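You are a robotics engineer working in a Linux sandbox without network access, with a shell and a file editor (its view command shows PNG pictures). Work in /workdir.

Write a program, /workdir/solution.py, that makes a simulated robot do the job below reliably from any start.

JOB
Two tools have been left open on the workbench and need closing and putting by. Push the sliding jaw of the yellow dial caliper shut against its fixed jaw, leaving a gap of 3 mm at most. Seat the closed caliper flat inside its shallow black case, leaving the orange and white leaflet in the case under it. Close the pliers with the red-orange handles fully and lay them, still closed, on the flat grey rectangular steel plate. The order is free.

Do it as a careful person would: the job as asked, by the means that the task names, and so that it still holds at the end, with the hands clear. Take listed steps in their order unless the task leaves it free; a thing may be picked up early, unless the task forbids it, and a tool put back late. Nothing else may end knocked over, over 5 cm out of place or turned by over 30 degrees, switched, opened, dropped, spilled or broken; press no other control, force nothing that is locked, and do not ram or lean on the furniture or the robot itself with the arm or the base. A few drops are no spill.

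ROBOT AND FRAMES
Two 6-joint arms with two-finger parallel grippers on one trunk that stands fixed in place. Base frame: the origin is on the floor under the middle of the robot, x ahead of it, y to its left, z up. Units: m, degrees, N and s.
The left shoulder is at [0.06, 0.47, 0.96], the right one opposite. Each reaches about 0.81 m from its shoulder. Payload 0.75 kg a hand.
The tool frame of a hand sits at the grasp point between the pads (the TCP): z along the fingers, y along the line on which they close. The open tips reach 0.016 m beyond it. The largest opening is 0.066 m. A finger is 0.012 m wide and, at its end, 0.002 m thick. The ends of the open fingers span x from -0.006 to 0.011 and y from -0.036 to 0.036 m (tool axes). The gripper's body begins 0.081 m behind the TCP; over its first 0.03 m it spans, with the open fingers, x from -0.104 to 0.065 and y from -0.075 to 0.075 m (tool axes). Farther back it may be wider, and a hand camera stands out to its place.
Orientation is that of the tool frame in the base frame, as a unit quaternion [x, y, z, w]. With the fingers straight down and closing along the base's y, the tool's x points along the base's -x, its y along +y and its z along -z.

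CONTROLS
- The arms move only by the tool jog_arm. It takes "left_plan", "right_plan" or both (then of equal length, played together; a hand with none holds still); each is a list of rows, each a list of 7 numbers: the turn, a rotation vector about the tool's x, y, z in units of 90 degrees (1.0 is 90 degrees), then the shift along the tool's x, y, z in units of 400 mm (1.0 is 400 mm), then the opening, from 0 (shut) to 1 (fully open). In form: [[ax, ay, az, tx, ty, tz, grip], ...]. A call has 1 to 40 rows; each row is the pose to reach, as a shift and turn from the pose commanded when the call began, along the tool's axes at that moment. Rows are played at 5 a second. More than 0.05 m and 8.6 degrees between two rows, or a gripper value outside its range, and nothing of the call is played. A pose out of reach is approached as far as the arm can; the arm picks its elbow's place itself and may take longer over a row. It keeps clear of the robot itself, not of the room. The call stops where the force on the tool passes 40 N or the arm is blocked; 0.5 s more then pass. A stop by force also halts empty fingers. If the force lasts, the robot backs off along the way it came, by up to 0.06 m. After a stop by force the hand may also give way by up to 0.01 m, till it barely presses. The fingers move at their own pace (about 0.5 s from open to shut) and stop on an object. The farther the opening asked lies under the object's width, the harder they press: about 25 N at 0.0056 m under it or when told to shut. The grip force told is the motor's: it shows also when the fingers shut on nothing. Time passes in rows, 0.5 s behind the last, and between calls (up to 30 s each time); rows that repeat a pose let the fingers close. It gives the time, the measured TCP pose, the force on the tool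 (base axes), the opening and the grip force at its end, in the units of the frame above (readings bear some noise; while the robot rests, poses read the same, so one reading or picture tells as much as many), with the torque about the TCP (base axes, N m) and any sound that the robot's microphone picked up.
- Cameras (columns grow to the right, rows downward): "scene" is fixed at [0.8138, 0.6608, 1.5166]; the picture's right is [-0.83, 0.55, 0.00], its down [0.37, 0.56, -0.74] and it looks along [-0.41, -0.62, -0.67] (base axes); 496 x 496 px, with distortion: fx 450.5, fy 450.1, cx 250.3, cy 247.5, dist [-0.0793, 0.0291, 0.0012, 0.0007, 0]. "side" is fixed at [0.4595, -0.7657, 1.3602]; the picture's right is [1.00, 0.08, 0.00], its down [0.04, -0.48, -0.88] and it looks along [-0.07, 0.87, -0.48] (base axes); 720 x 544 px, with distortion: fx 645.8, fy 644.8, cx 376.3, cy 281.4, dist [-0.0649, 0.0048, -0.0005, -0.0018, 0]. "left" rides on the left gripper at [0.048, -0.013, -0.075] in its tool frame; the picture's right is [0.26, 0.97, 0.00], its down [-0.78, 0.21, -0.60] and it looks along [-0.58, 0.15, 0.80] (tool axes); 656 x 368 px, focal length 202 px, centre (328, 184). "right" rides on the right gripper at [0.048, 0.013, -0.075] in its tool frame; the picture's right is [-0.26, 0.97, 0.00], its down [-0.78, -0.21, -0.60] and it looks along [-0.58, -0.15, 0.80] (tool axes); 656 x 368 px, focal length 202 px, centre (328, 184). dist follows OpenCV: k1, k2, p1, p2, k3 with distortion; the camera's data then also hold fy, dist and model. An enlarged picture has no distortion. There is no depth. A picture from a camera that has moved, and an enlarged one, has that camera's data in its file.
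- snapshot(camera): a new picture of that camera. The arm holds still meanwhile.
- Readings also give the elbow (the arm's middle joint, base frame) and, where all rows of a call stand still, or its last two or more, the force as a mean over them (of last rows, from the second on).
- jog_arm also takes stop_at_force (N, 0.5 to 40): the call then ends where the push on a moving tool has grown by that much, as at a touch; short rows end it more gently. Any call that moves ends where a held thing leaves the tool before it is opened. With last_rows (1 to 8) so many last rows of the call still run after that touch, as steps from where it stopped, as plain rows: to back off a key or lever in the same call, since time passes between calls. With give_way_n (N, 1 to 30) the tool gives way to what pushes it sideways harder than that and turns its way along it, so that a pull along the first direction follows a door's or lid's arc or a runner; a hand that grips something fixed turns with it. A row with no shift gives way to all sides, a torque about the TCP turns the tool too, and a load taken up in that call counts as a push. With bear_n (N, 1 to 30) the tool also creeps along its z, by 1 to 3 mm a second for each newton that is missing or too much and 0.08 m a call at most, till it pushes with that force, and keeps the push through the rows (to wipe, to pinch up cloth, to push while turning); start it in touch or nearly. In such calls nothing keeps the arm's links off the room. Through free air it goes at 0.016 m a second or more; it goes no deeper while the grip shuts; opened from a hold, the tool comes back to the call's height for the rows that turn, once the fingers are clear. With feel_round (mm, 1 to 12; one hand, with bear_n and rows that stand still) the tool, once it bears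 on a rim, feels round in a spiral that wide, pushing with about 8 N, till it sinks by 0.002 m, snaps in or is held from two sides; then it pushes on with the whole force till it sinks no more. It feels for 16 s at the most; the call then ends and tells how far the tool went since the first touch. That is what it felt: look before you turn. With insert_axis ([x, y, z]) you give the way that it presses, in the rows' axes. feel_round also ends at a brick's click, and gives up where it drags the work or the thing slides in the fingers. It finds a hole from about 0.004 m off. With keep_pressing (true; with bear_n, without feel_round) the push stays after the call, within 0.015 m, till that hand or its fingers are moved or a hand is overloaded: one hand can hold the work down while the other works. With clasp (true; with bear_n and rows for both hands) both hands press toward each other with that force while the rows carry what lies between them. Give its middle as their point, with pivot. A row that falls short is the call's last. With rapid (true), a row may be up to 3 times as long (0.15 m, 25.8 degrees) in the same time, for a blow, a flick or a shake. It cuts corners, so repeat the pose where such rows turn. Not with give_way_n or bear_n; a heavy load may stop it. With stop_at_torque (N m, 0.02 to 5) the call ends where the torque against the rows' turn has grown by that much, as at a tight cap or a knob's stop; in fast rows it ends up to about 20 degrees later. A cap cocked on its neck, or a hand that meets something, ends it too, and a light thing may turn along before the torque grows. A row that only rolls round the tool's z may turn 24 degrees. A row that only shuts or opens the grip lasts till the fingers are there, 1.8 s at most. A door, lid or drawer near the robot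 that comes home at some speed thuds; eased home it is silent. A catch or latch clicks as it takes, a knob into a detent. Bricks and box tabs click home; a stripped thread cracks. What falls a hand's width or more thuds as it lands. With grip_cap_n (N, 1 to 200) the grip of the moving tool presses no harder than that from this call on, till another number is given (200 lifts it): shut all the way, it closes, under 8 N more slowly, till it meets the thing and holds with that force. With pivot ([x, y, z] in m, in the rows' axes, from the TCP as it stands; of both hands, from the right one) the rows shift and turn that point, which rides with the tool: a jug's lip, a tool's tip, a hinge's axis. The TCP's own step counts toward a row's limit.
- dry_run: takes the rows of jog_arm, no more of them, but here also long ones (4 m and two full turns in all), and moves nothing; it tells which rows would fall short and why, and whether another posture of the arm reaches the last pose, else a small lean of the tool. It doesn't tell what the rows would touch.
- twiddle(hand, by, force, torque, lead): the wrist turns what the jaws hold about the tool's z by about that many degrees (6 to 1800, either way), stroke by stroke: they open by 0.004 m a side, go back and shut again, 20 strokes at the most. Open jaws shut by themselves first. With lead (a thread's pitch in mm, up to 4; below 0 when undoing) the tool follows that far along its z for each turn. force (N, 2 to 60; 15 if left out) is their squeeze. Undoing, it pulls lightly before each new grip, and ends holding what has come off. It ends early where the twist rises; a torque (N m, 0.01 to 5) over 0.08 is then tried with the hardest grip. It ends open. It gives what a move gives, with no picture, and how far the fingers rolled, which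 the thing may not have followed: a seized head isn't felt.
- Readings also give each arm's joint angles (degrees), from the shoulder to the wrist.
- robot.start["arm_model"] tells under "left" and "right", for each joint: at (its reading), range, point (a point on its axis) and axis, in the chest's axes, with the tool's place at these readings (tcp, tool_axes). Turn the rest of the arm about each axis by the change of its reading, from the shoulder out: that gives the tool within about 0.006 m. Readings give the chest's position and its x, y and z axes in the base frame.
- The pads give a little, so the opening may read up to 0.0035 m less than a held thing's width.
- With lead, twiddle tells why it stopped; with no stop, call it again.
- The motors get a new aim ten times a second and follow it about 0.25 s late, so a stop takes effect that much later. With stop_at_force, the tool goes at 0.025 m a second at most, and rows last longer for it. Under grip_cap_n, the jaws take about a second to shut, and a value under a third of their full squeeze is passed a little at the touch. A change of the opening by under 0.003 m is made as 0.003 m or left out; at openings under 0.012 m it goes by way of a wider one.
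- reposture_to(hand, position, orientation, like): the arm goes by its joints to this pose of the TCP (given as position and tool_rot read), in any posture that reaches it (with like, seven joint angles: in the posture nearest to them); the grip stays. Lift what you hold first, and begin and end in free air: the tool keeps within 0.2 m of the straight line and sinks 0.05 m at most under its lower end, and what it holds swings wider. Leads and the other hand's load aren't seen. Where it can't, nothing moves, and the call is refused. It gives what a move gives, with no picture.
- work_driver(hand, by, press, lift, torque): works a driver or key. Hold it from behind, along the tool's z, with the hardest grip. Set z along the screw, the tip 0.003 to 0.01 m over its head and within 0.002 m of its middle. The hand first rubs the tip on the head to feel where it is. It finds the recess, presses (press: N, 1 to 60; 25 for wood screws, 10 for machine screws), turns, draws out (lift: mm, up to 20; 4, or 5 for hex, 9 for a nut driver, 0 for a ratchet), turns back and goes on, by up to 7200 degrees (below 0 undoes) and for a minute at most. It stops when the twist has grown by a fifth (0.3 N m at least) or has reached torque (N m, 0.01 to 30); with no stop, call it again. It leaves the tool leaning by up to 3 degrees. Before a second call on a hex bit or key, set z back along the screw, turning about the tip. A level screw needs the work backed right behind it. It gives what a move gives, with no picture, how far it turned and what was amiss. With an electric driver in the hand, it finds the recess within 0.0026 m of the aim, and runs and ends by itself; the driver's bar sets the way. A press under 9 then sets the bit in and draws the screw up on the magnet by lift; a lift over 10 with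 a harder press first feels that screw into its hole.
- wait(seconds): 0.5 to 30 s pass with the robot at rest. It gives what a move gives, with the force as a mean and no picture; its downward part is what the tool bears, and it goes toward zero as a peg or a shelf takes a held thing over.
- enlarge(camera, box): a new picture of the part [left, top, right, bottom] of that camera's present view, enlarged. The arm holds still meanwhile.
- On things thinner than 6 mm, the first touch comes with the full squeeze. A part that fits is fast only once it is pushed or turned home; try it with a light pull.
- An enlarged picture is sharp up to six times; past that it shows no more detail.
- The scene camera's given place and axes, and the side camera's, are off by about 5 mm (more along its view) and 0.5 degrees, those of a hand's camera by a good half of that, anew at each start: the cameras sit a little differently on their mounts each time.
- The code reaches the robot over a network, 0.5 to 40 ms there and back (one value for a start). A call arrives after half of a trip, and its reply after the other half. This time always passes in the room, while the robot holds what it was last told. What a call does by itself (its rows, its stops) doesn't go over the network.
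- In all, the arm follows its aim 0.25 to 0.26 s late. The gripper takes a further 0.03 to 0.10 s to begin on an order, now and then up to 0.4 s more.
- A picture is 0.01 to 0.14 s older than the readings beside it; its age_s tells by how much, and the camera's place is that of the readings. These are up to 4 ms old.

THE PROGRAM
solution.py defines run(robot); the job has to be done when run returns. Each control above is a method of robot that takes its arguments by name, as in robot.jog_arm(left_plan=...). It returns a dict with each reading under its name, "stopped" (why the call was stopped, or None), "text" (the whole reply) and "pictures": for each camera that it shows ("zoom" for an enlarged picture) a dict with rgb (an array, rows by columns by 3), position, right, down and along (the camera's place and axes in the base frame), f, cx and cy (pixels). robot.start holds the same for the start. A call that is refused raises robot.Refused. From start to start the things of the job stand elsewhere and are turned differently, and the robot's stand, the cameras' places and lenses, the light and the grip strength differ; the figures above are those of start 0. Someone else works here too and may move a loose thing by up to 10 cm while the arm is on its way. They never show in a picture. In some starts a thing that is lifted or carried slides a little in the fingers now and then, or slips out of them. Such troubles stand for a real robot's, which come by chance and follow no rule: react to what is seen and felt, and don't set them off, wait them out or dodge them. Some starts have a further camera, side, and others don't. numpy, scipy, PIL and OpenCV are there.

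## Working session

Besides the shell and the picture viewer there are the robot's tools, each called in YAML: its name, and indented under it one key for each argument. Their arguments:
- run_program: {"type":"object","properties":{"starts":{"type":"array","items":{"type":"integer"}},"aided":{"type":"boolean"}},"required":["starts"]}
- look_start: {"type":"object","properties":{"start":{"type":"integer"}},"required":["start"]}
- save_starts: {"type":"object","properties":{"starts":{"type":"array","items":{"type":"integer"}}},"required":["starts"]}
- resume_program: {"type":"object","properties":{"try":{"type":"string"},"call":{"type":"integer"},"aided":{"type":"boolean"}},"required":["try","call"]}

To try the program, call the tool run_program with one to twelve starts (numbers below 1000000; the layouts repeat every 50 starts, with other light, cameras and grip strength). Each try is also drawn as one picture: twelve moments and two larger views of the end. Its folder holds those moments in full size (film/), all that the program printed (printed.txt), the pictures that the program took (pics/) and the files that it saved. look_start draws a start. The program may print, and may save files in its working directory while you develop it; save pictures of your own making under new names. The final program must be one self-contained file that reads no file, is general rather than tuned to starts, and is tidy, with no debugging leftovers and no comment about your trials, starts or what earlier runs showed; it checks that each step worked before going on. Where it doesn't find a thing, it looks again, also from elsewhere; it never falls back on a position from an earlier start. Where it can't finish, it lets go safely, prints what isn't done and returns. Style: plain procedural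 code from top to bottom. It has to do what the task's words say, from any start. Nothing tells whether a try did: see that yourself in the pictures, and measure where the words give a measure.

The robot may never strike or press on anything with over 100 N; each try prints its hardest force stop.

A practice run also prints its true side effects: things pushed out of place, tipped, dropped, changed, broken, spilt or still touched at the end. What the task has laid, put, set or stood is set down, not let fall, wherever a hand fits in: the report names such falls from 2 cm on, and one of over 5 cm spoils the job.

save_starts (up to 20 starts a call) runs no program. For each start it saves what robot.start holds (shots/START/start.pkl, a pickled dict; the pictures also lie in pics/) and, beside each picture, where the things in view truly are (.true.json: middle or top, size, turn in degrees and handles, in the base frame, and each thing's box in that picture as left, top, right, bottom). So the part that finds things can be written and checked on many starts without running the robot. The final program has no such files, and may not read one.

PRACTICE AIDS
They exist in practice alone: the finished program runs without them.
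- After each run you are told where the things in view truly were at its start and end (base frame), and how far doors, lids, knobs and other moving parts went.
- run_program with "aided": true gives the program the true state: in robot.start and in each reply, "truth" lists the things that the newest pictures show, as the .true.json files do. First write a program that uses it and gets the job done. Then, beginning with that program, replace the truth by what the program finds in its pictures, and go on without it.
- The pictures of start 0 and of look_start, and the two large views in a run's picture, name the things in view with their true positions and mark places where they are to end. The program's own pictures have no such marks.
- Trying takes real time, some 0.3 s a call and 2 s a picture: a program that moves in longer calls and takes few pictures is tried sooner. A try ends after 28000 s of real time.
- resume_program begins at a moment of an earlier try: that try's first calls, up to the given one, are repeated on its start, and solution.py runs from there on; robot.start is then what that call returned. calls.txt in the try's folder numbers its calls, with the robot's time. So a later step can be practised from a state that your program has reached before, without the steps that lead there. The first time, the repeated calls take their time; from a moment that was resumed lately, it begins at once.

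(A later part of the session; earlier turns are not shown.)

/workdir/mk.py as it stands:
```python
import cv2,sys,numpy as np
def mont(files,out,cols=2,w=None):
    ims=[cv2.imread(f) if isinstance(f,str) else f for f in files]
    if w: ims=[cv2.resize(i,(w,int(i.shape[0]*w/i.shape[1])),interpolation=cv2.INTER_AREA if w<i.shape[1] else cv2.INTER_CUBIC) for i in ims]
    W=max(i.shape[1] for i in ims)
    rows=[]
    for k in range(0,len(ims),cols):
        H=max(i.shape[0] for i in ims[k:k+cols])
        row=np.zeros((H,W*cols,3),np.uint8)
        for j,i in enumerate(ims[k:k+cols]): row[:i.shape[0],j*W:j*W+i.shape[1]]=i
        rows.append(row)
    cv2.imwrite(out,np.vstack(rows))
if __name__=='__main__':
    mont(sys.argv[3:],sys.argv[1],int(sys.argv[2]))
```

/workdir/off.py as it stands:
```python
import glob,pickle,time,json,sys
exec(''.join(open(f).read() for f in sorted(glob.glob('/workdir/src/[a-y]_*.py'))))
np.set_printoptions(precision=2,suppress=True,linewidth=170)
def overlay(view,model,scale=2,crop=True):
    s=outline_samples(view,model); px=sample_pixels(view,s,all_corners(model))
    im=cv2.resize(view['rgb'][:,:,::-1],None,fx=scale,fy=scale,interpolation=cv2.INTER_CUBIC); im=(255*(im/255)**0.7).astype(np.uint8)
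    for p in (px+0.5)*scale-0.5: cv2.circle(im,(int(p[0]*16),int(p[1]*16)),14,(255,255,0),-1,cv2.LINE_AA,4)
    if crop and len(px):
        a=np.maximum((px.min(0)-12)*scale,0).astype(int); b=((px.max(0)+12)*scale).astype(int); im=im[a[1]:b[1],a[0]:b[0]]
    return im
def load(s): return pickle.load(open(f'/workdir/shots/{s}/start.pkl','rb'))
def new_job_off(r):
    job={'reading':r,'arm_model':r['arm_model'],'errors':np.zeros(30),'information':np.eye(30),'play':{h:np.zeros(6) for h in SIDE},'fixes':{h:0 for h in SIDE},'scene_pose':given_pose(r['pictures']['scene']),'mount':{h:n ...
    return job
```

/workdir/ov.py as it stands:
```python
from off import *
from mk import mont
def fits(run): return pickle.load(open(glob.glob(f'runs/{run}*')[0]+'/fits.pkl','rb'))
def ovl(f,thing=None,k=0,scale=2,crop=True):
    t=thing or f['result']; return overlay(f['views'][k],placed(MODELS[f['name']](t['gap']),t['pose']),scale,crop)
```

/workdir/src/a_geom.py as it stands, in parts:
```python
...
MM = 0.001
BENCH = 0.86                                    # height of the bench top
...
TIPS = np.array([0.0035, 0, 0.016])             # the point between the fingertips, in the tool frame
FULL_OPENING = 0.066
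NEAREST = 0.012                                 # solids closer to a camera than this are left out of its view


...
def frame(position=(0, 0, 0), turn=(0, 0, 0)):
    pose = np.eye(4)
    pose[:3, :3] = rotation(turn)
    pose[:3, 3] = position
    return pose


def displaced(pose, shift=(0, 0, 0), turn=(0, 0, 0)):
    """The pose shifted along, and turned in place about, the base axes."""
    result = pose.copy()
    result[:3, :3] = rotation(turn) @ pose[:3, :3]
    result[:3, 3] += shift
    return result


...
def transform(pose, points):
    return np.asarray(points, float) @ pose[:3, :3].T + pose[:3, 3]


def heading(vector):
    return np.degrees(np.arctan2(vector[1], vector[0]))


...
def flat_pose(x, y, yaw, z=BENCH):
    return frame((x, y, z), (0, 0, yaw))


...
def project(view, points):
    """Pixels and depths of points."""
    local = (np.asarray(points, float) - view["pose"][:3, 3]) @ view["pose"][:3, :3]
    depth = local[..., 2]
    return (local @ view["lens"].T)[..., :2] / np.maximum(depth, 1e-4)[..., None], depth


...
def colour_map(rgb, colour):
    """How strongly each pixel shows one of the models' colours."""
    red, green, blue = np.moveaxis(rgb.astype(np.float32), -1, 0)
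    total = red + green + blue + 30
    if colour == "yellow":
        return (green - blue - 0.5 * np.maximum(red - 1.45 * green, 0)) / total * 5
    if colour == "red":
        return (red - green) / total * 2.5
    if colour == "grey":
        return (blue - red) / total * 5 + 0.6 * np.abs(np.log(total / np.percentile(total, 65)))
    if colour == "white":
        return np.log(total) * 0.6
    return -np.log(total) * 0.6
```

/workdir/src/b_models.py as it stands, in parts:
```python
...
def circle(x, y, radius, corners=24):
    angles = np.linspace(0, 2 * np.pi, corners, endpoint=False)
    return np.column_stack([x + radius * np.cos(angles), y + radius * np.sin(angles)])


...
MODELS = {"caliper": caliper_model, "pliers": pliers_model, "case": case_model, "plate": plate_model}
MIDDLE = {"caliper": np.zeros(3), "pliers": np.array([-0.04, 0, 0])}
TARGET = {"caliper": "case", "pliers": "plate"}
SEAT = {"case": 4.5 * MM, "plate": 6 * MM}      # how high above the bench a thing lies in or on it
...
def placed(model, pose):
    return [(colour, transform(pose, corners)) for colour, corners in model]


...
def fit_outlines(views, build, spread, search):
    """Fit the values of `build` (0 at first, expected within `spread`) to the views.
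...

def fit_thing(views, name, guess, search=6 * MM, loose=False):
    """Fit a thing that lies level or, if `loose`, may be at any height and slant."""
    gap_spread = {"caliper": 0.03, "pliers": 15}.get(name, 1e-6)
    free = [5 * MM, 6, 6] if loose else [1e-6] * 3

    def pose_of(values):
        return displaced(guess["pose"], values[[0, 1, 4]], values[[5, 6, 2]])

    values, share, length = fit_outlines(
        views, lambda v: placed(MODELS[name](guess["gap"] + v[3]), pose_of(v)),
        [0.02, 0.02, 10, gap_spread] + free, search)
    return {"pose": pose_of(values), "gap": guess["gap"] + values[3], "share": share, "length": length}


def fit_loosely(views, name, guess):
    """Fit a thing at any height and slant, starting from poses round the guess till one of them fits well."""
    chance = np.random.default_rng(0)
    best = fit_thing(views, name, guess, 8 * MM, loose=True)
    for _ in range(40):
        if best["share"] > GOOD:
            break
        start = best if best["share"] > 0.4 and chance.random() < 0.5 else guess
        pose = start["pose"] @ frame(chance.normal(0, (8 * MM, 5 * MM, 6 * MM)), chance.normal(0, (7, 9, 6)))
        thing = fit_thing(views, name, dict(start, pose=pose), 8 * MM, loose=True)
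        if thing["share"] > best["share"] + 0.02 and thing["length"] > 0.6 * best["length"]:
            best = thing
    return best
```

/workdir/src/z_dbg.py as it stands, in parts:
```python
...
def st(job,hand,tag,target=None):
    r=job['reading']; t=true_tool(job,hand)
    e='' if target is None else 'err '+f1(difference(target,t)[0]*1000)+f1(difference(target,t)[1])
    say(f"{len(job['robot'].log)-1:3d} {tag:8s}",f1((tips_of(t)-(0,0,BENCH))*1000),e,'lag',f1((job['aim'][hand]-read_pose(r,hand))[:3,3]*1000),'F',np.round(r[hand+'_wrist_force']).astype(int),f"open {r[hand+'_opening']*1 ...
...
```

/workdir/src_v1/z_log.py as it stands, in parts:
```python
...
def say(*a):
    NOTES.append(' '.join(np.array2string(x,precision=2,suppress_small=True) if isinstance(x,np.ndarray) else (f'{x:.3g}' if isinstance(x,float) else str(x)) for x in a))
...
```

View /workdir/v/a.png

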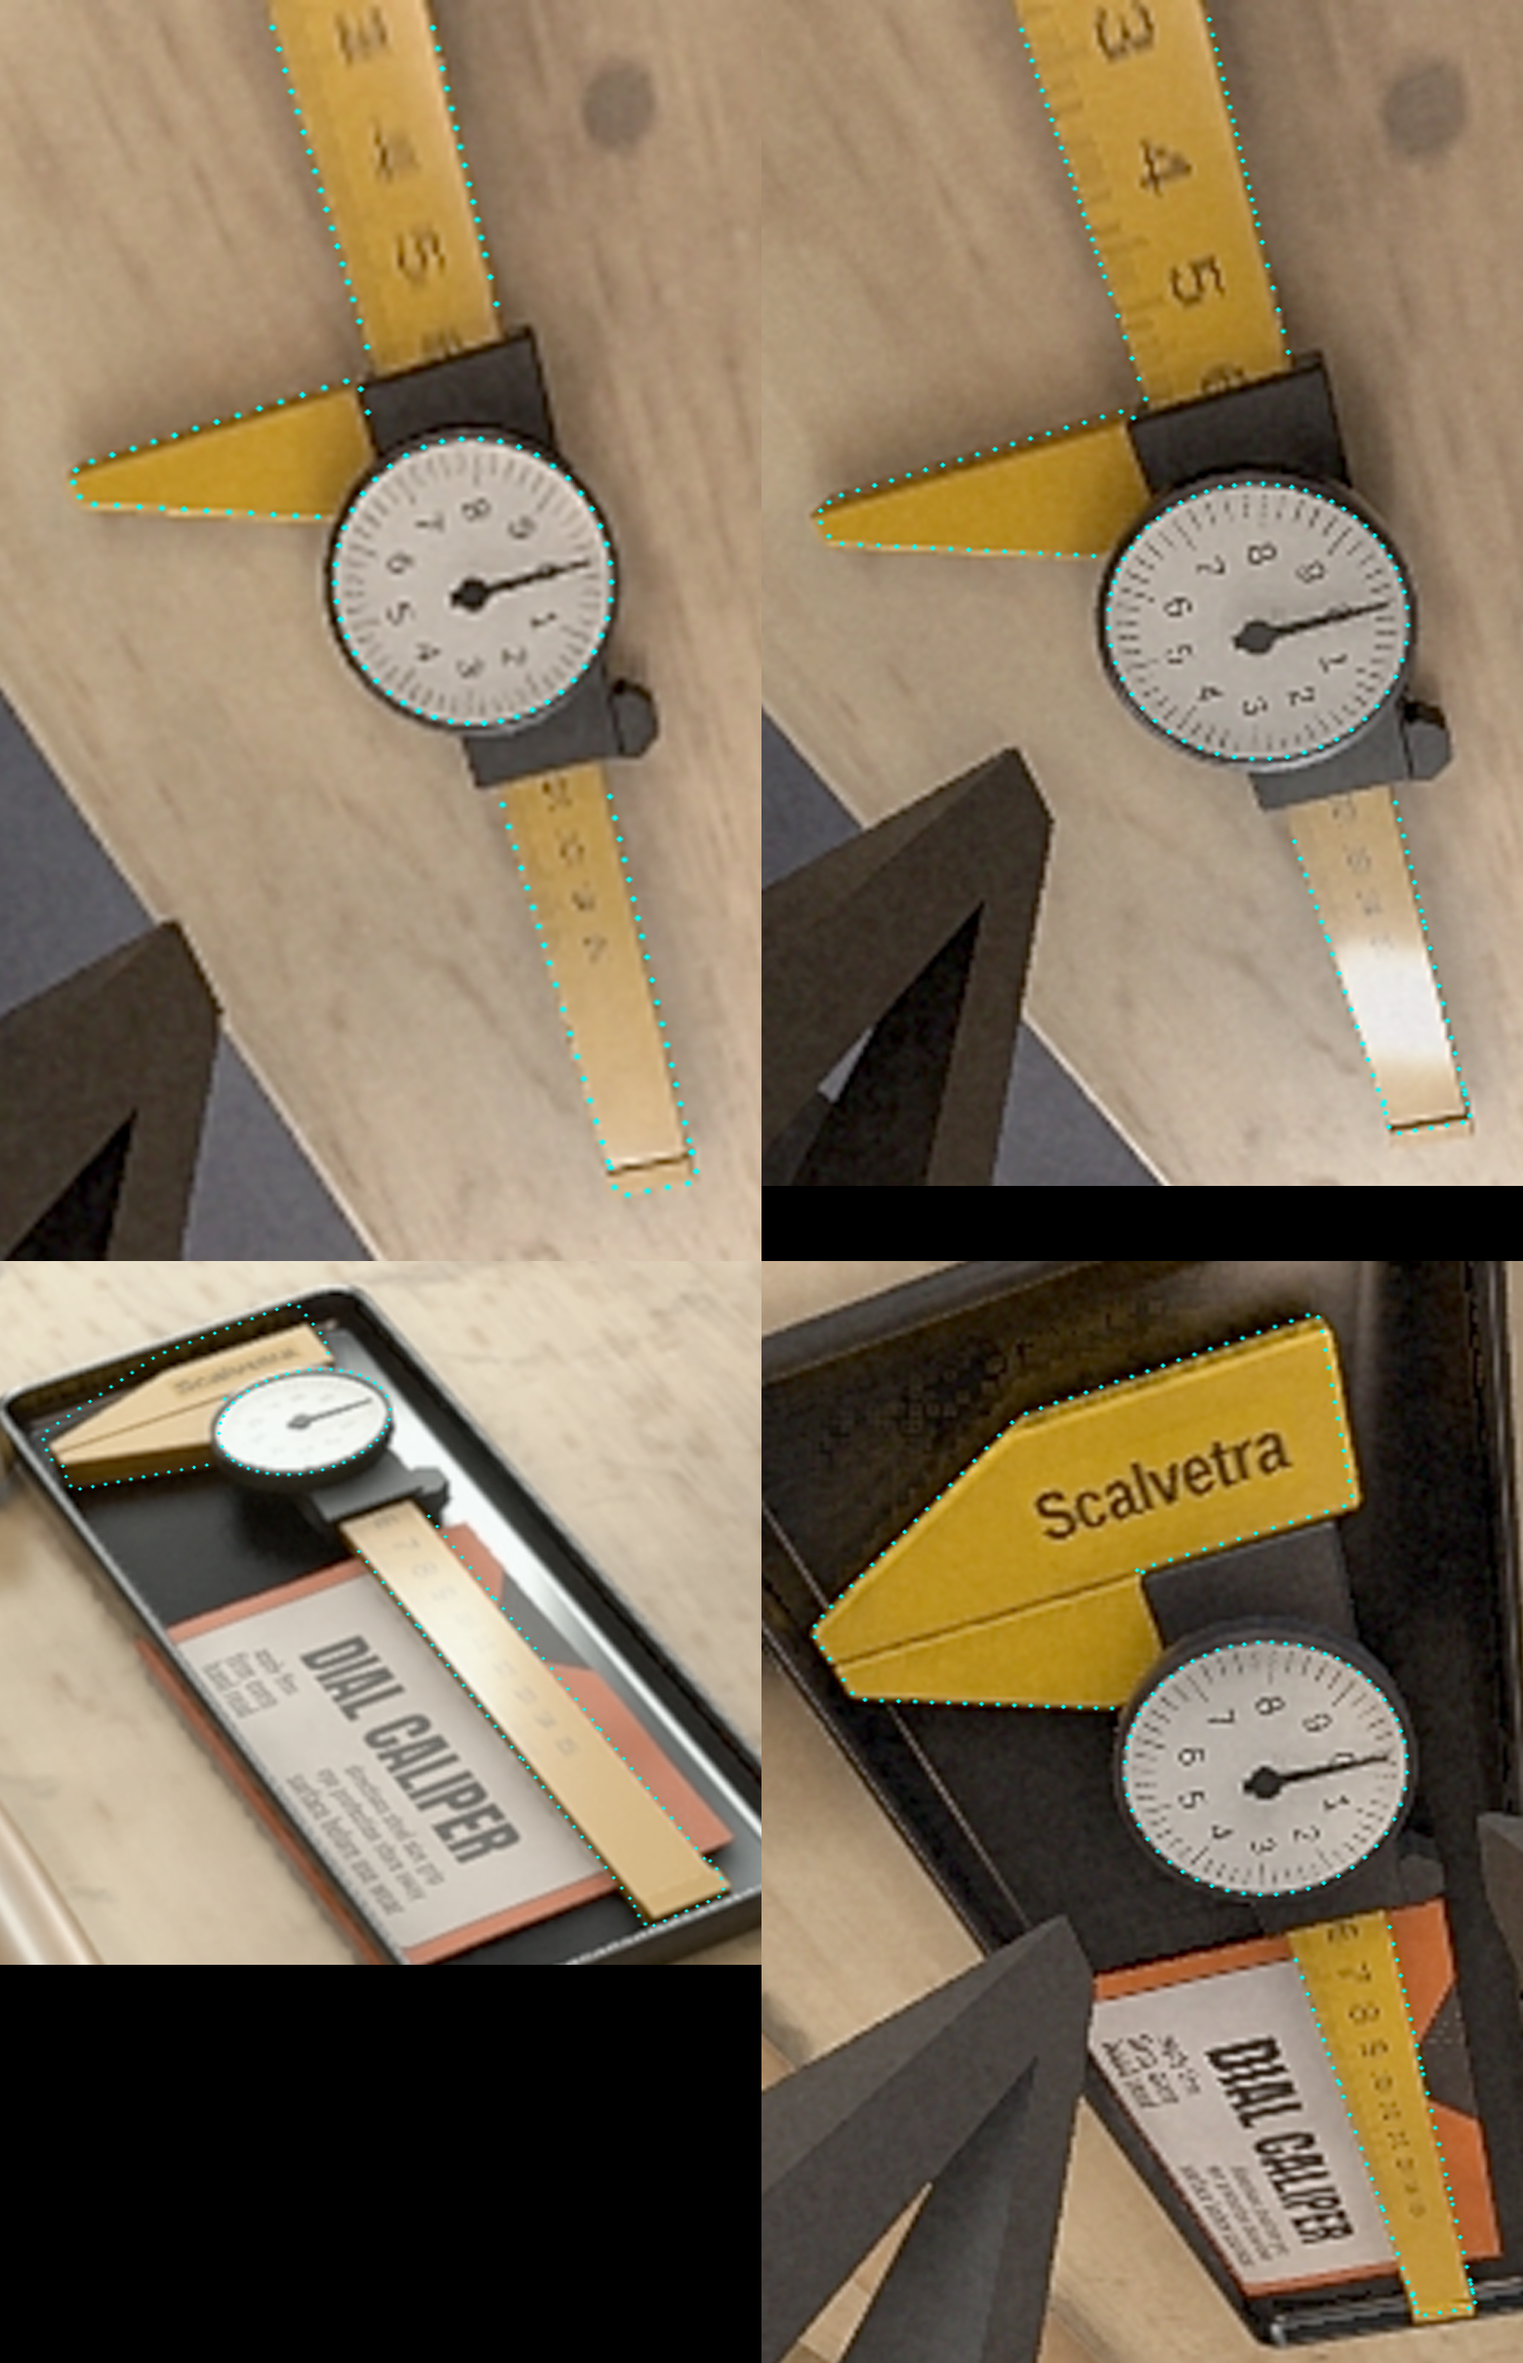

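```bash
cd /workdir && grep -h -A1 "held pliers" runs/010_start{3,13}/notes.txt runs/011_start{0,22}/notes.txt | grep truth; echo; cut -c1-150 runs/011_start22/notes.txt | grep -v "  sink\|   up \|cand\|carry\|hover" | sed -n '1,32p;/find plate/,$p' | head -110
```

```text
        truth [0.693, 0.309, 0.935] 125 15 -0
        truth [0.68, 0.312, 0.874] 125 2 -0
        truth [0.69, 0.309, 0.873] 124 0 -0
        truth [0.628, 0.295, 0.928] 162 8 -0
        truth [0.628, 0.294, 0.876] 163 2 -0
        truth [0.629, 0.292, 0.873] 163 0 -0
        truth [0.793, 0.297, 0.911] -22 4 -0
        truth [0.793, 0.297, 0.886] -22 3 -0
        truth [0.801, 0.301, 0.918] -12 5 -0
        truth [0.793, 0.301, 0.876] -14 0 -0
        truth [0.796, 0.301, 0.874] -14 2 -0
        truth [0.724, 0.244, 0.92] -52 0 -0
        truth [0.721, 0.245, 0.891] -53 1 -0
        truth [0.724, 0.242, 0.873] -52 0 -0
        truth [0.723, 0.247, 0.899] -51 0 -0
        truth [0.724, 0.245, 0.892] -51 6 -0
        truth [0.726, 0.244, 0.875] -51 7 -0
        truth [0.724, 0.249, 0.906] -51 0 -0
        truth [0.722, 0.247, 0.898] -52 4 -0
        truth [0.722, 0.244, 0.874] -53 4 -0

calibrated left True 4
calibrated right True 4
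find case [496.0 -174.0 -0.0][90.6 -0.0 -0.0] gap 0.0 share 0.70 len 0.58
        truth [0.494, -0.169, 0.865] -90 0 
find caliper [390.1 -16.5 -0.0][96.4 -0.0 -0.0] gap 60.4 share 0.99 len 0.60
        truth [0.388, -0.01, 0.863] 97 0 0.06
state caliper 151 0.0604
plan 0.0734 right (0, 10) [499.0 -174.0 4.5][90.6 -0.0 -0.0] gap 0.0 share 0.00 len 0.00
close caliper [390.4 -15.7 -0.0][96.4 -0.0 -0.0] gap 60.1 share 0.99 len 0.47
        truth [0.388, -0.01, 0.863] 97 0 0.06
close caliper [390.3 -15.0 0.0][96.2 0.0 0.0] gap 59.7 share 1.00 len 0.44
        truth [0.388, -0.01, 0.863] 97 0 0.06
 58 touched  [377.0 -26.9 1.4] err [0.1 -0.5 0.5][0.1 0.0 0.2] lag [-0.2 -1.0 -15.0] F [ 3  2 14] open 54.6 q [ 68  10  66 -48] 
 64 gripped  [377.9 -27.0 5.5] err [1.0 -0.6 4.7][-0.4 0.1 0.1] lag [-1.0 1.9 3.5] F [ 2  2 -1] open 36.5 q [ 67   9  67 -47] 
 66 slid     [384.6 -82.6 5.3]  lag [-2.0 -9.3 -18.9] F [10 12 17] open 36.5 q [ 83  12  59 -54] 
close caliper [392.1 -13.8 -0.0][96.1 -0.0 -0.0] gap 3.6 share 1.00 len 0.52
        truth [0.39, -0.009, 0.864] 97 0 0.002
 69 slid     [384.1 -88.8 5.3]  lag [-0.7 -11.3 -18.7] F [10 16 15] open 36.5 q [ 84  12  58 -56] 
close caliper [391.3 -18.2 0.0][96.0 0.0 -0.0] gap 0.8 share 1.00 len 0.44
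        truth [0.389, -0.013, 0.863] 97 0 -0
 73 lifted   [381.8 -102.0 58.4]  lag [1.7 0.7 15.9] F [-1  0 -9] open 36.5 q [ 77  11  72 -53] 
held caliper [496.7 -175.7 52.3][90.8 1.4 -0.1] gap 1.3 share 0.87 len 0.89
        truth [0.497, -0.169, 0.916] 91 1 -0
target [495.7 -173.1 0.0][89.4 -0.0 0.0] gap 0.0 share 0.69 len 0.83
        truth [0.494, -0.169, 0.865] -90 0 
 84 sunk     [484.1 -240.7 29.6] err [1.1 1.1 19.3][0.2 -0.2 0.1] lag [0.2 -2.2 -5.4] F [3 2 4] open 36.5 q [ 87  16  62 -73] 
held caliper [499.9 -172.2 23.8][89.4 -0.2 -0.6] gap 1.3 share 0.89 len 0.90
        truth [0.5, -0.166, 0.887] 90 1 0
target [495.7 -173.6 0.0][89.4 -0.0 0.0] gap 0.0 share 0.63 len 0.77
        truth [0.494, -0.169, 0.865] -90 0 
 95 sunk     [483.4 -242.6 10.4] err [0.4 -0.1 -0.1][0.3 -0.2 -0.1] lag [-0.9 -2.2 -10.5] F [ 0  0 10] open 36.5 q [ 88  17  60 -74] 
held caliper [497.8 -174.3 2.7][89.0 1.9 0.5] gap 0.3 share 0.83 len 0.90
find plate [699.7 267.2 0.0][93.3 0.0 0.0] gap 0.0 share 0.89 len 0.53
        truth [0.698, 0.275, 0.863] -86 0 
find pliers [456.8 346.5 0.0][19.2 0.0 0.0] gap 29.6 share 0.85 len 0.55
        truth [0.453, 0.353, 0.866] 34 0 30
state pliers 299 29.6
plan 2.06 left (0, 39) [724.5 235.8 6.0][-51.7 -0.0 -0.0] gap 0.0 share 0.00 len 0.00
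close pliers [457.8 346.7 0.0][18.8 0.0 -0.0] gap 29.9 share 0.92 len 0.24
        truth [0.453, 0.353, 0.866] 34 0 30
close pliers [456.2 346.6 0.0][18.9 0.0 0.0] gap 30.9 share 0.97 len 0.36
        truth [0.453, 0.353, 0.866] 34 0 30
326 touched  [430.0 338.1 4.1] err [0.5 0.7 1.1][0.2 -0.6 -0.0] lag [-4.6 0.8 -12.7] F [-12   4  19] open 66.0 q [130 -66  38 100] 
327 gripped  [431.6 336.8 4.1] err [2.1 -0.6 1.1][0.2 -0.7 -0.3] lag [-6.2 2.1 -12.7] F [-5  0 16] open 35.0 q [130 -66  38 100] 
close pliers [473.0 351.7 0.0][19.0 0.0 -0.0] gap -113.9 share 0.97 len 0.32
        truth [0.468, 0.357, 0.867] 19 0 -0
331 lifted   [425.4 339.8 59.9]  lag [1.4 -1.7 10.8] F [  1  -1 -12] open 35.0 q [125 -50  46  79] 
held pliers [727.1 235.7 52.5][-52.1 1.5 -1.1] gap -0.4 share 0.97 len 0.32
        truth [0.724, 0.244, 0.92] -52 0 -0
target [699.9 267.0 -0.0][92.3 0.0 0.0] gap 0.0 share 0.52 len 0.34
        truth [0.698, 0.275, 0.863] -86 0 
341 sunk     [697.9 270.3 27.7] err [-0.3 0.9 18.0][0.3 0.4 0.1] lag [-0.5 1.3 12.9] F [20 -3  0] open 35.0 q [ 51  32  54 -66] 
held pliers [724.2 236.6 23.4][-52.3 1.1 1.2] gap -0.6 share 0.96 len 0.32
        truth [0.721, 0.245, 0.891] -53 1 -0
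target [701.9 266.5 -0.0][93.1 0.0 0.0] gap 0.0 share 0.53 len 0.32
        truth [0.698, 0.275, 0.863] -86 0 
360 sunk     [701.5 268.2 10.1] err [1.1 -0.4 0.9][-0.1 -0.5 -0.2] lag [-5.6 -0.1 -18.0] F [ 2  0 12] open 35.0 q [ 52  35  52 -68] 
held pliers [727.7 234.6 5.6][-52.1 1.3 -1.0] gap -0.6 share 0.95 len 0.32
        truth [0.724, 0.242, 0.873] -52 0 -0
target [701.7 266.3 -0.0][93.4 0.0 0.0] gap 0.0 share 0.44 len 0.30
        truth [0.698, 0.275, 0.863] -86 0 
overhang -3.17
364 opened   [702.6 268.1 10.0]  lag [-6.6 0.1 -17.8] F [-9  3  9] open 48.0 q [ 52  35  52 -68] 
367 risen    [693.9 267.2 35.5]  lag [0.8 -0.6 29.5] F [  1   0 -10] open 48.2 q [ 46  32  61 -62] 
find case [487.0 -186.7 -0.0][86.4 -0.0 0.0] gap 0.0 share 0.70 len 0.58
        truth [0.487, -0.182, 0.865] -93 0 
find caliper [492.9 -194.9 4.5][86.1 0.0 0.0] gap 6.2 share 0.85 len 0.50
        truth [0.493, -0.182, 0.867] 87 0 0
state caliper 1.8 0.00619
find plate [701.6 267.0 0.0][93.2 0.0 0.0] gap 0.0 share 0.87 len 0.53
        truth [0.698, 0.275, 0.863] -86 0 
find pliers [723.0 237.1 11.3][-54.0 3.7 -11.5] gap -0.5 share 0.85 len 0.51 PROPPED
        truth [0.723, 0.242, 0.872] -53 0 0
state pliers -3.57 -0.487
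plan 8.74 left (0, 42) [726.3 235.6 6.0][-51.8 -0.0 -0.0] gap 0.0 share 0.00 len 0.00
close pliers [725.7 230.7 6.0][-52.8 0.0 0.0] gap 1.2 share 0.83 len 0.34
        truth [0.723, 0.242, 0.872] -53 0 0
close pliers [727.4 232.2 6.0][-53.1 -0.0 -0.0] gap -0.5 share 0.86 len 0.35
        truth [0.723, 0.242, 0.872] -53 0 0
401 touched  [711.3 253.8 9.0] err [0.8 -0.9 -0.2][-0.3 -0.1 -0.1] lag [-2.7 4.5 -16.0] F [-23   4   8] open 66.0 q [ 44  34  55 -65] 
402 gripped  [711.9 253.2 9.1] err [1.4 -1.5 -0.1][-0.4 -0.2 -0.1] lag [-3.2 5.1 -16.1] F [-5  1 10] open 44.0 q [ 44  34  55 -65] 
close pliers [728.0 232.2 6.0][-52.9 -0.0 -0.0] gap -0.6 share 0.86 len 0.31
        truth [0.724, 0.242, 0.872] -53 0 -0
408 lifted   [707.0 254.4 39.1]  lag [0.6 2.5 28.6] F [-7  1 -8] open 44.0 q [ 35  30  64 -58] 
held pliers [724.7 238.9 34.1][-51.4 -0.6 -5.7] gap 40.9 share 0.91 len 0.31
        truth [0.723, 0.247, 0.899] -51 0 -0
target [701.2 271.7 -0.0][94.0 0.0 0.0] gap 0.0 share 0.45 len 0.39
        truth [0.699, 0.275, 0.863] -86 0 
415 sunk     [711.9 256.1 28.7] err [0.5 1.5 21.0][0.1 -0.2 0.2] lag [-1.1 -0.7 27.8] F [32 -6 -3] open 44.0 q [ 49  28  50 -64] 
held pliers [726.5 237.0 27.6][-51.6 -0.6 -0.9] gap 0.2 share 0.91 len 0.30
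        truth [0.724, 0.245, 0.892] -51 6 -0
target [701.3 272.0 -0.0][94.0 0.0 0.0] gap 0.0 share 0.45 len 0.37
        truth [0.699, 0.275, 0.863] -86 0 
431 sunk     [713.6 254.4 11.8] err [1.9 -0.2 4.6][-0.5 -0.3 0.4] lag [-3.8 2.6 -7.9] F [12 -1  8] open 44.0 q [ 50  29  47 -65] 
held pliers [728.1 235.5 11.0][-51.5 -0.8 -0.2] gap 107.7 share 0.93 len 0.30
        truth [0.726, 0.244, 0.875] -51 7 -0
target [701.6 265.3 -0.0][94.0 0.0 0.0] gap 0.0 share 0.27 len 0.33
        truth [0.699, 0.275, 0.863] -86 0 
overhang -2.43
435 opened   [715.8 256.5 12.8]  lag [-5.9 0.5 -8.8] F [-5  2  4] open 55.2 q [ 50  29  47 -65] 
437 risen    [708.8 255.3 36.9]  lag [0.2 0.3 30.4] F [ 0  0 -9] open 55.7 q [ 44  25  56 -60] 
find case [486.1 -187.3 -0.0][86.4 -0.0 0.0] gap 0.0 share 0.67 len 0.58
        truth [0.487, -0.182, 0.865] -93 0 
find caliper [492.4 -191.1 4.5][86.2 0.0 0.0] gap 2.3 share 0.86 len 0.51
        truth [0.493, -0.182, 0.867] 87 0 0
state caliper -2.57 0.00231
find plate [701.2 265.8 -0.0][93.0 0.0 0.0] gap 0.0 share 0.90 len 0.53
        truth [0.699, 0.275, 0.863] -86 0 
find pliers [729.7 234.5 10.2][-51.7 -0.4 4.9] gap 0.3 share 0.85 len 0.52 PROPPED
        truth [0.727, 0.244, 0.872] -51 0 0
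```

```bash
cd /workdir && cat > t_gap.py <<'EOF'
from ov import *
import os
def samples(name,runs):
    TN={'caliper':('dial caliper','caliper slide'),'pliers':('pliers','pliers handle'),'case':('caliper case',None),'plate':('steel plate',None)}[name]
    out=[]
    for run in runs:
        F=pickle.load(open(run+'/fits.pkl','rb')); seen={}
        for f in F:
            if f['name']!=name or not f['truth']: continue
            T=[t for t in f['truth'] if t['name']==TN[0] and 'centre' in t]; G=[t for t in f['truth'] if t['name']==TN[1]]
            if not T or (TN[1] and not G): continue
            c=transform(f['result']['pose'],(-0.04,0,0) if name=='pliers' else (0,0,0))
            if np.hypot(*(c[:2]-T[0]['centre'][:2]))>0.02 or f['result']['share']<0.45: continue
            key=(f['i'],len(f['views']))
            if key not in seen: seen[key]=dict(f,T=T[0],gap=G[0]['now'] if G else 0,run=run)
        out+=list(seen.values())
    return out
def kind(f):
    k=''.join('h' if v['rgb'].shape[:2]==(368,656) else 's' for v in f['views'])
    return k
if __name__=='__main__':
    name=sys.argv[1]; S=samples(name,sorted(r for p in sys.argv[2:] for r in glob.glob(f'runs/{p}*') if os.path.exists(r+'/fits.pkl')))
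    R={}
    for f in S:
        z=f['T']['centre'][2]-(0.863 if name=='caliper' else 0.866); where='bench' if z<0.002 else 'seat' if z<0.0075 else 'air'
        if f['T']['tilt']>2 and where!='air': continue
        g=f['result']
        if where!='air': g=dict(g,pose=flat_pose(*g['pose'][:2,3],heading(g['pose'][:,0]),BENCH+(0 if where=='bench' else SEAT[TARGET[name]])))
        g=dict(g,gap=f['gap'])
        for v in f['views']: v['maps']={}
        t=fit_thing(f['views'],name,g,8*MM,loose=where=='air')
        R.setdefault((where,'shut' if f['gap']<(0.01 if name=='caliper' else 5) else 'open',kind(f)),[]).append(((t['gap']-f['gap'])*(1000 if name=='caliper' else 1),t['share'],f['run'][5:],f['i']))
    for k,v in sorted(R.items()):
        e=np.array([x[:2] for x in v]); w=max(v,key=lambda x:abs(x[0])); w2=min(v,key=lambda x:x[1])
        print(k,len(v),f'err {e[:,0].mean():.2f}+-{e[:,0].std():.2f} worst {w[0]:.1f} {w[2]}:{w[3]}  share {e[:,1].mean():.2f} min {w2[1]:.2f} {w2[2]}:{w2[3]}')
EOF
python t_gap.py caliper 010 011; python - <<'EOF'
p='/workdir/src/a_geom.py'; s=open(p).read()
s=s.replace("""        return (green - blue - 0.5 * np.maximum(red - 1.45 * green, 0)) / total * 5
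""","""        lit = np.clip(4 * red / np.percentile(red, 70) - 0.9, 0, 1)     # leaves out reflections in black plastic
        return (green - blue - 0.5 * np.maximum(red - 1.45 * green, 0)) / total * 5 * lit
""")
open(p,'w').write(s)
EOF
echo; python t_gap.py caliper 010 011
```

```text
('air', 'shut', 'h') 6 err -0.45+-1.56 worst -3.4 011_start0:168  share 0.81 min 0.55 011_start22:167
('air', 'shut', 'hs') 28 err 1.25+-1.20 worst 6.9 011_start22:168  share 0.88 min 0.56 011_start0:169
('air', 'shut', 's') 5 err 4.70+-1.63 worst 7.0 011_start0:165  share 0.81 min 0.77 011_start0:461
('air', 'shut', 'ss') 5 err 7.17+-0.50 worst 8.1 011_start0:164  share 0.75 min 0.73 011_start0:410
('bench', 'open', 'h') 16 err 0.07+-1.14 worst 3.8 011_start0:48  share 0.98 min 0.90 011_start0:48
('bench', 'open', 's') 9 err 0.18+-0.20 worst 0.6 011_start0:42  share 0.99 min 0.97 011_start0:42
('bench', 'open', 'ss') 5 err 0.33+-0.38 worst 0.7 011_start22:41  share 0.96 min 0.94 011_start0:41
('bench', 'shut', 'h') 10 err 0.57+-0.79 worst 1.6 011_start22:68  share 0.95 min 0.69 011_start0:69
('bench', 'shut', 'hs') 1 err 0.22+-0.00 worst 0.2 011_start0:70  share 0.79 min 0.79 011_start0:70
('seat', 'shut', 'h') 30 err 1.44+-2.15 worst 8.2 011_start22:110  share 0.89 min 0.54 011_start0:219
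('seat', 'shut', 'hs') 14 err 2.70+-3.20 worst 10.1 011_start0:220  share 0.82 min 0.73 011_start0:207
('seat', 'shut', 's') 18 err 3.06+-4.87 worst 10.9 011_start22:213  share 0.85 min 0.73 011_start0:285
('seat', 'shut', 'ss') 16 err 4.01+-4.56 worst 9.7 011_start0:105  share 0.74 min 0.61 011_start0:105

('air', 'shut', 'h') 6 err -2.48+-4.24 worst -10.5 011_start22:167  share 0.77 min 0.42 011_start0:168
('air', 'shut', 'hs') 28 err 0.47+-2.31 worst -11.2 011_start0:169  share 0.92 min 0.54 011_start0:169
('air', 'shut', 's') 5 err 1.84+-0.66 worst 3.2 011_start22:164  share 0.84 min 0.79 011_start0:165
('air', 'shut', 'ss') 5 err 4.46+-0.22 worst 4.9 011_start0:347  share 0.73 min 0.70 011_start0:410
('bench', 'open', 'h') 16 err 0.05+-1.15 worst 3.8 011_start0:48  share 0.98 min 0.90 011_start0:48
('bench', 'open', 's') 9 err 0.14+-0.20 worst 0.6 011_start0:42  share 0.94 min 0.80 011_start0:42
('bench', 'open', 'ss') 5 err 0.23+-0.33 worst 0.6 011_start22:41  share 0.92 min 0.86 011_start22:41
('bench', 'shut', 'h') 10 err 0.56+-0.70 worst 1.4 011_start7:68  share 0.95 min 0.70 011_start0:69
('bench', 'shut', 'hs') 1 err 0.39+-0.00 worst 0.4 011_start0:70  share 0.66 min 0.66 011_start0:70
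('seat', 'shut', 'h') 30 err 1.09+-2.14 worst 8.2 011_start22:110  share 0.88 min 0.45 011_start0:219
('seat', 'shut', 'hs') 14 err 0.33+-1.78 worst -5.8 011_start17:116  share 0.83 min 0.68 011_start0:276
('seat', 'shut', 's') 18 err 0.26+-2.80 worst -4.9 011_start7:118  share 0.85 min 0.66 011_start0:285
('seat', 'shut', 'ss') 16 err 2.71+-3.55 worst 5.1 011_start22:467  share 0.78 min 0.62 011_start0:105
```

```bash
cd /workdir && cat > t_ov2.py <<'EOF'
from t_gap import *
name=sys.argv[1]; ims=[]
for spec in sys.argv[3:]:
    run,i=spec.split(':')[:2]; k=int((spec.split(':')+[0])[2])
    f=[f for f in samples(name,['runs/'+run]) if f['i']==int(i)][0]
    z=f['T']['centre'][2]-(0.863 if name=='caliper' else 0.866); where='bench' if z<0.002 else 'seat' if z<0.0075 else 'air'
    g=f['result']
    if where!='air': g=dict(g,pose=flat_pose(*g['pose'][:2,3],heading(g['pose'][:,0]),BENCH+(0 if where=='bench' else SEAT[TARGET[name]])))
    t=fit_thing(f['views'],name,dict(g,gap=f['gap']),8*MM,loose=where=='air'); print(spec,t['gap'],t['share'])
    v=f['views'][k]; im=ovl(f,t,k,2)
    m=np.clip(v['maps']['yellow' if name=='caliper' else 'red']*160+30,0,255).astype(np.uint8)
    im2=overlay(dict(v,rgb=np.dstack([m]*3)),placed(MODELS[name](t['gap']),t['pose']),2)
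    ims+=[im,im2]
mont(ims,'v/a.png',int(sys.argv[2]),380)
EOF
python t_ov2.py caliper 4 011_start22:110 011_start7:118 011_start17:116:1 011_start22:467
```

```text
011_start22:110 0.008601014586935882 0.57475215
011_start7:118 -0.004897494398396837 0.8934604
011_start17:116:1 -0.005313687127977671 0.8323228
011_start22:467 0.005064134603077215 0.7616331
```

View /workdir/v/a.png

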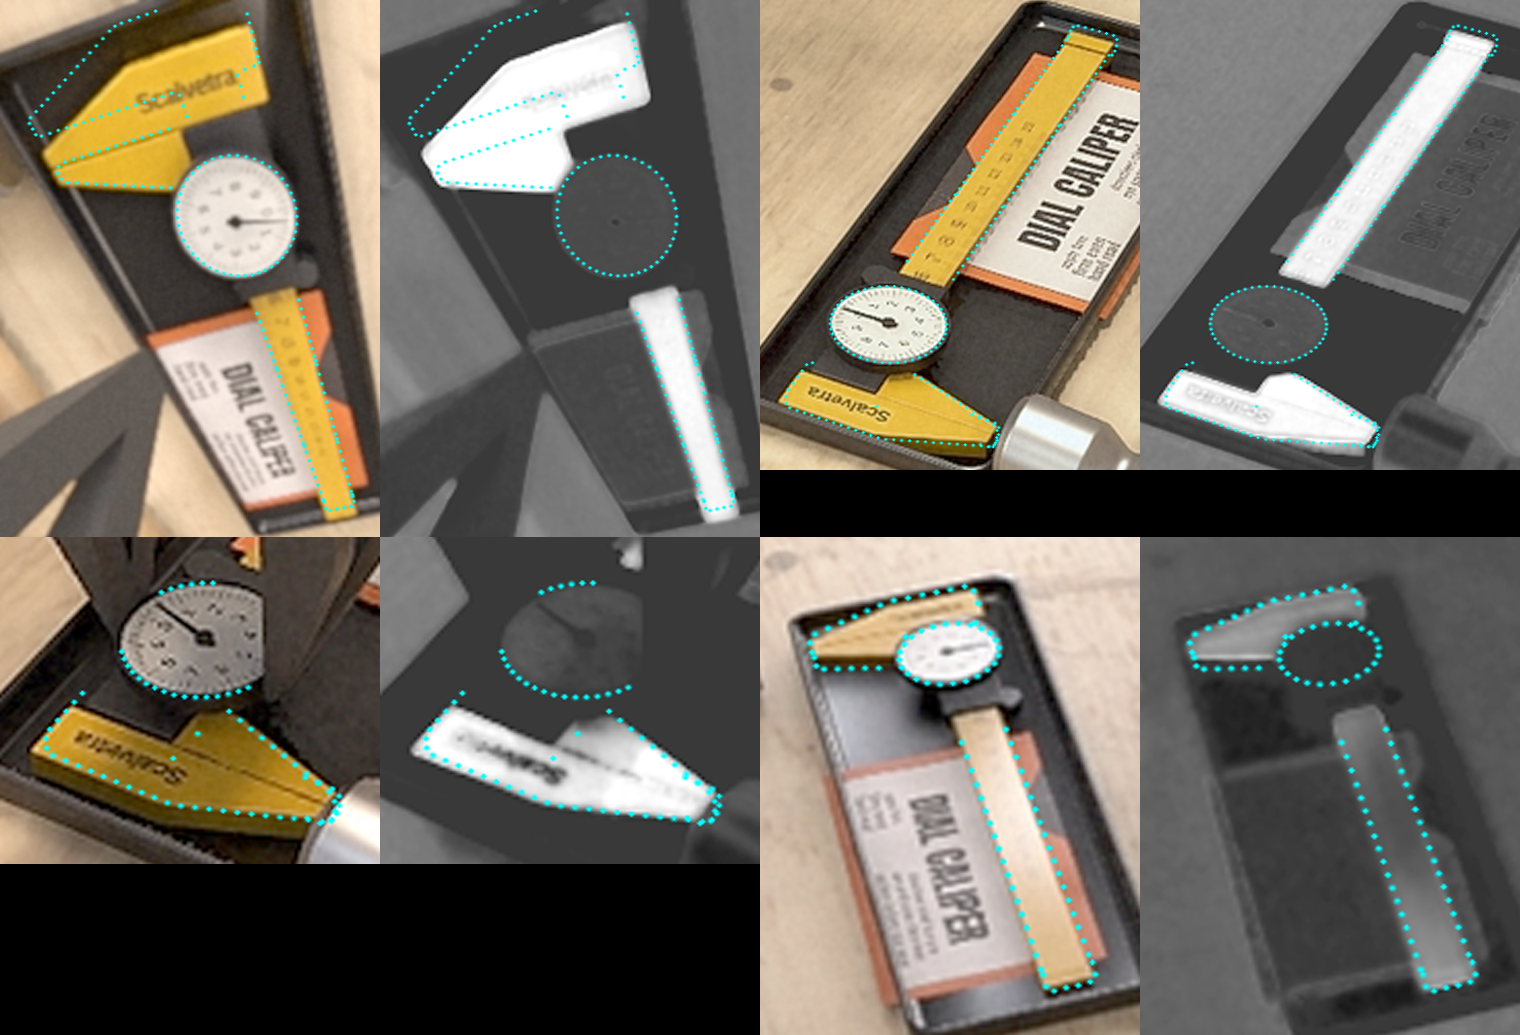

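```bash
cd /workdir && python - <<'EOF'
p='/workdir/src/a_geom.py'; s=open(p).read()
s=s.replace("""        lit = np.clip(4 * red / np.percentile(red, 70) - 0.9, 0, 1)     # leaves out reflections in black plastic
        return (green - blue - 0.5 * np.maximum(red - 1.45 * green, 0)) / total * 5 * lit
""","""        return (green - blue - 0.5 * np.maximum(red - 1.45 * green, 0)) / (total + YK) * 5 * (1 + YK / 500)
""")
s=s.replace("FULL_OPENING = 0.066\n","FULL_OPENING = 0.066\nYK = 0\n")
open(p,'w').write(s)
p='/workdir/src/b_models.py'; s=open(p).read()
old=s[s.index("def fit_thing"):s.index("def fit_loosely")]
new='''def fit_model(views, name, guess, search, loose, gap_spread):
    free = [5 * MM, 6, 6] if loose else [1e-6] * 3

    def pose_of(values):
        return displaced(guess["pose"], values[[0, 1, 4]], values[[5, 6, 2]])

    values, share, length = fit_outlines(
        views, lambda v: placed(MODELS[name](guess["gap"] + v[3]), pose_of(v)),
        [0.02, 0.02, 10, gap_spread] + free, search)
    return {"pose": pose_of(values), "gap": guess["gap"] + values[3], "share": share, "length": length}


def read_dial(view, caliper):
    """The gap that the dial's needle shows, but for whole turns. None if the needle isn't clear."""
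    rays = np.array([circle(0, 0, radius, 120)[:, ::-1] for radius in np.linspace(4, 11, 15)]) * MM
    rays = np.dstack([rays, np.zeros(rays.shape[:2])]) + DIAL + (caliper["gap"], 0, 0)
    pixels = project(view, transform(caliper["pose"], rays))[0].astype(np.float32)
    light = cv2.remap(view["rgb"].astype(np.float32).mean(-1), pixels, None, cv2.INTER_LINEAR).mean(0) + 1
    darkness = 1 - light / np.minimum(np.roll(light, 8), np.roll(light, -8))
    needle = np.argmax(darkness)
    rivals = np.roll(darkness, -needle)[8:-8]
    say('      dial', needle / 12, darkness[needle], rivals.max())
    return needle / 120 * DIAL_TURN if darkness[needle] > max(0.08, 2.5 * rivals.max()) else None


def fit_thing(views, name, guess, search, loose=False):
    """Fit a thing that lies as guessed or, if `loose`, at any height and slant. A caliper's gap is read off its dial."""
    thing = fit_model(views, name, guess, search, loose, {"caliper": 0.03, "pliers": 15}.get(name, 1e-6))
    reading = read_dial(views[0], thing) if name == "caliper" and thing["share"] > 0.4 else None
    if reading is None:
        return thing
    gaps = [gap for gap in reading + DIAL_TURN * np.arange(-1, 14) if gap > -MM and abs(gap - thing["gap"]) < DIAL_TURN]
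    fits = [fit_model(views, name, {"pose": thing["pose"] @ frame((thing["gap"] - gap, 0, 0)), "gap": gap},
                      3 * MM, loose, 1e-6) for gap in gaps]
    return max(fits, key=lambda fit: fit["share"] - 5 * abs(fit["gap"] - guess["gap"]), default=thing)


'''
s=s.replace(old,new)
s=s.replace('''MIDDLE = {''','''DIAL = np.array([-70.5, 14.6, 12]) * MM         # the needle's hub on the shut caliper
DIAL_TURN = 10 * MM                             # the jaw's travel for one turn of the needle
MIDDLE = {''')
open(p,'w').write(s)
p='/workdir/off.py'; s=open(p).read()
s=s.replace("np.set_printoptions","SAID=[]\ndef say(*a): SAID.append(a)\ndef st(*a): pass\ntt=show=st\nnp.set_printoptions",1)
open(p,'w').write(s)
p='/workdir/t_gap.py'; s=open(p).read()
s+='''    D=np.array([a[1:] for a in SAID if 'dial' in a[0]])
    if len(D): print('dial darkness pct',np.percentile(D[:,1],[0,5,25,50]),'rivals',np.percentile(D[:,2],[50,90,100]),'unread',np.mean(D[:,1]<np.maximum(0.08,2.5*D[:,2])))
'''
open(p,'w').write(s)
EOF
python t_gap.py caliper 010 011 & sed 's/YK = 0/YK = 100/' src/a_geom.py > /tmp/a100.py; wait; cp src/a_geom.py /tmp/a0.py; cp /tmp/a100.py src/a_geom.py; echo; python t_gap.py caliper 010 011; cp /tmp/a0.py src/a_geom.py
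```

```text
('air', 'shut', 'h') 6 err -0.94+-1.24 worst -3.4 011_start0:168  share 0.81 min 0.55 011_start22:167
('air', 'shut', 'hs') 28 err 0.16+-1.32 worst 6.9 011_start22:168  share 0.87 min 0.56 011_start0:169
('air', 'shut', 's') 5 err 0.08+-0.31 worst 0.5 011_start22:164  share 0.80 min 0.77 011_start0:348
('air', 'shut', 'ss') 5 err 7.86+-4.03 worst 10.1 011_start22:163  share 0.70 min 0.62 011_start0:347
('bench', 'open', 'h') 16 err -0.02+-0.04 worst 0.1 011_start17:65  share 0.98 min 0.89 011_start0:48
('bench', 'open', 's') 9 err -0.02+-0.03 worst -0.1 011_start7:43  share 0.99 min 0.97 011_start0:42
('bench', 'open', 'ss') 5 err -0.05+-0.07 worst -0.2 011_start7:42  share 0.96 min 0.93 011_start22:41
('bench', 'shut', 'h') 10 err -0.05+-0.07 worst 0.1 011_start22:68  share 0.92 min 0.73 011_start0:69
('bench', 'shut', 'hs') 1 err -0.08+-0.00 worst -0.1 011_start0:70  share 0.79 min 0.79 011_start0:70
('seat', 'shut', 'h') 30 err -0.01+-0.50 worst 2.6 011_start0:219  share 0.87 min 0.47 011_start0:219
('seat', 'shut', 'hs') 14 err 0.57+-2.62 worst 10.0 011_start0:220  share 0.81 min 0.65 011_start0:207
('seat', 'shut', 's') 18 err 1.05+-3.13 worst 9.9 011_start22:213  share 0.82 min 0.62 011_start0:285
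('seat', 'shut', 'ss') 16 err 2.35+-4.26 worst 9.9 011_start22:308  share 0.69 min 0.62 011_start0:215
dial darkness pct [0.08 0.15 0.41 0.58] rivals [0.08 0.13 0.19] unread 0.024539877300613498

('air', 'shut', 'h') 6 err -0.97+-1.48 worst -4.1 011_start0:168  share 0.79 min 0.51 011_start22:167
('air', 'shut', 'hs') 28 err 0.31+-1.58 worst 8.2 011_start22:168  share 0.88 min 0.54 011_start0:169
('air', 'shut', 's') 5 err 0.08+-0.31 worst 0.5 011_start22:164  share 0.85 min 0.83 011_start0:348
('air', 'shut', 'ss') 5 err 1.91+-4.04 worst 10.0 011_start0:164  share 0.69 min 0.64 011_start0:347
('bench', 'open', 'h') 16 err -0.04+-0.04 worst -0.1 010_start3:50  share 0.98 min 0.89 011_start0:48
('bench', 'open', 's') 9 err -0.02+-0.03 worst -0.1 011_start7:43  share 0.96 min 0.91 011_start17:44
('bench', 'open', 'ss') 5 err -0.03+-0.08 worst -0.2 011_start7:42  share 0.94 min 0.91 011_start17:43
('bench', 'shut', 'h') 10 err -0.05+-0.07 worst 0.1 011_start22:68  share 0.92 min 0.72 011_start0:69
('bench', 'shut', 'hs') 1 err -0.08+-0.00 worst -0.1 011_start0:70  share 0.79 min 0.79 011_start0:70
('seat', 'shut', 'h') 30 err 0.08+-1.04 worst 5.7 011_start0:219  share 0.84 min 0.50 011_start0:219
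('seat', 'shut', 'hs') 14 err 0.56+-2.62 worst 10.0 011_start0:220  share 0.79 min 0.64 011_start0:207
('seat', 'shut', 's') 18 err 1.05+-3.13 worst 9.9 011_start22:213  share 0.83 min 0.62 011_start0:285
('seat', 'shut', 'ss') 16 err 2.96+-4.60 worst 9.8 011_start0:215  share 0.72 min 0.59 011_start0:284
dial darkness pct [0.08 0.15 0.42 0.57] rivals [0.08 0.14 0.19] unread 0.024539877300613498
```

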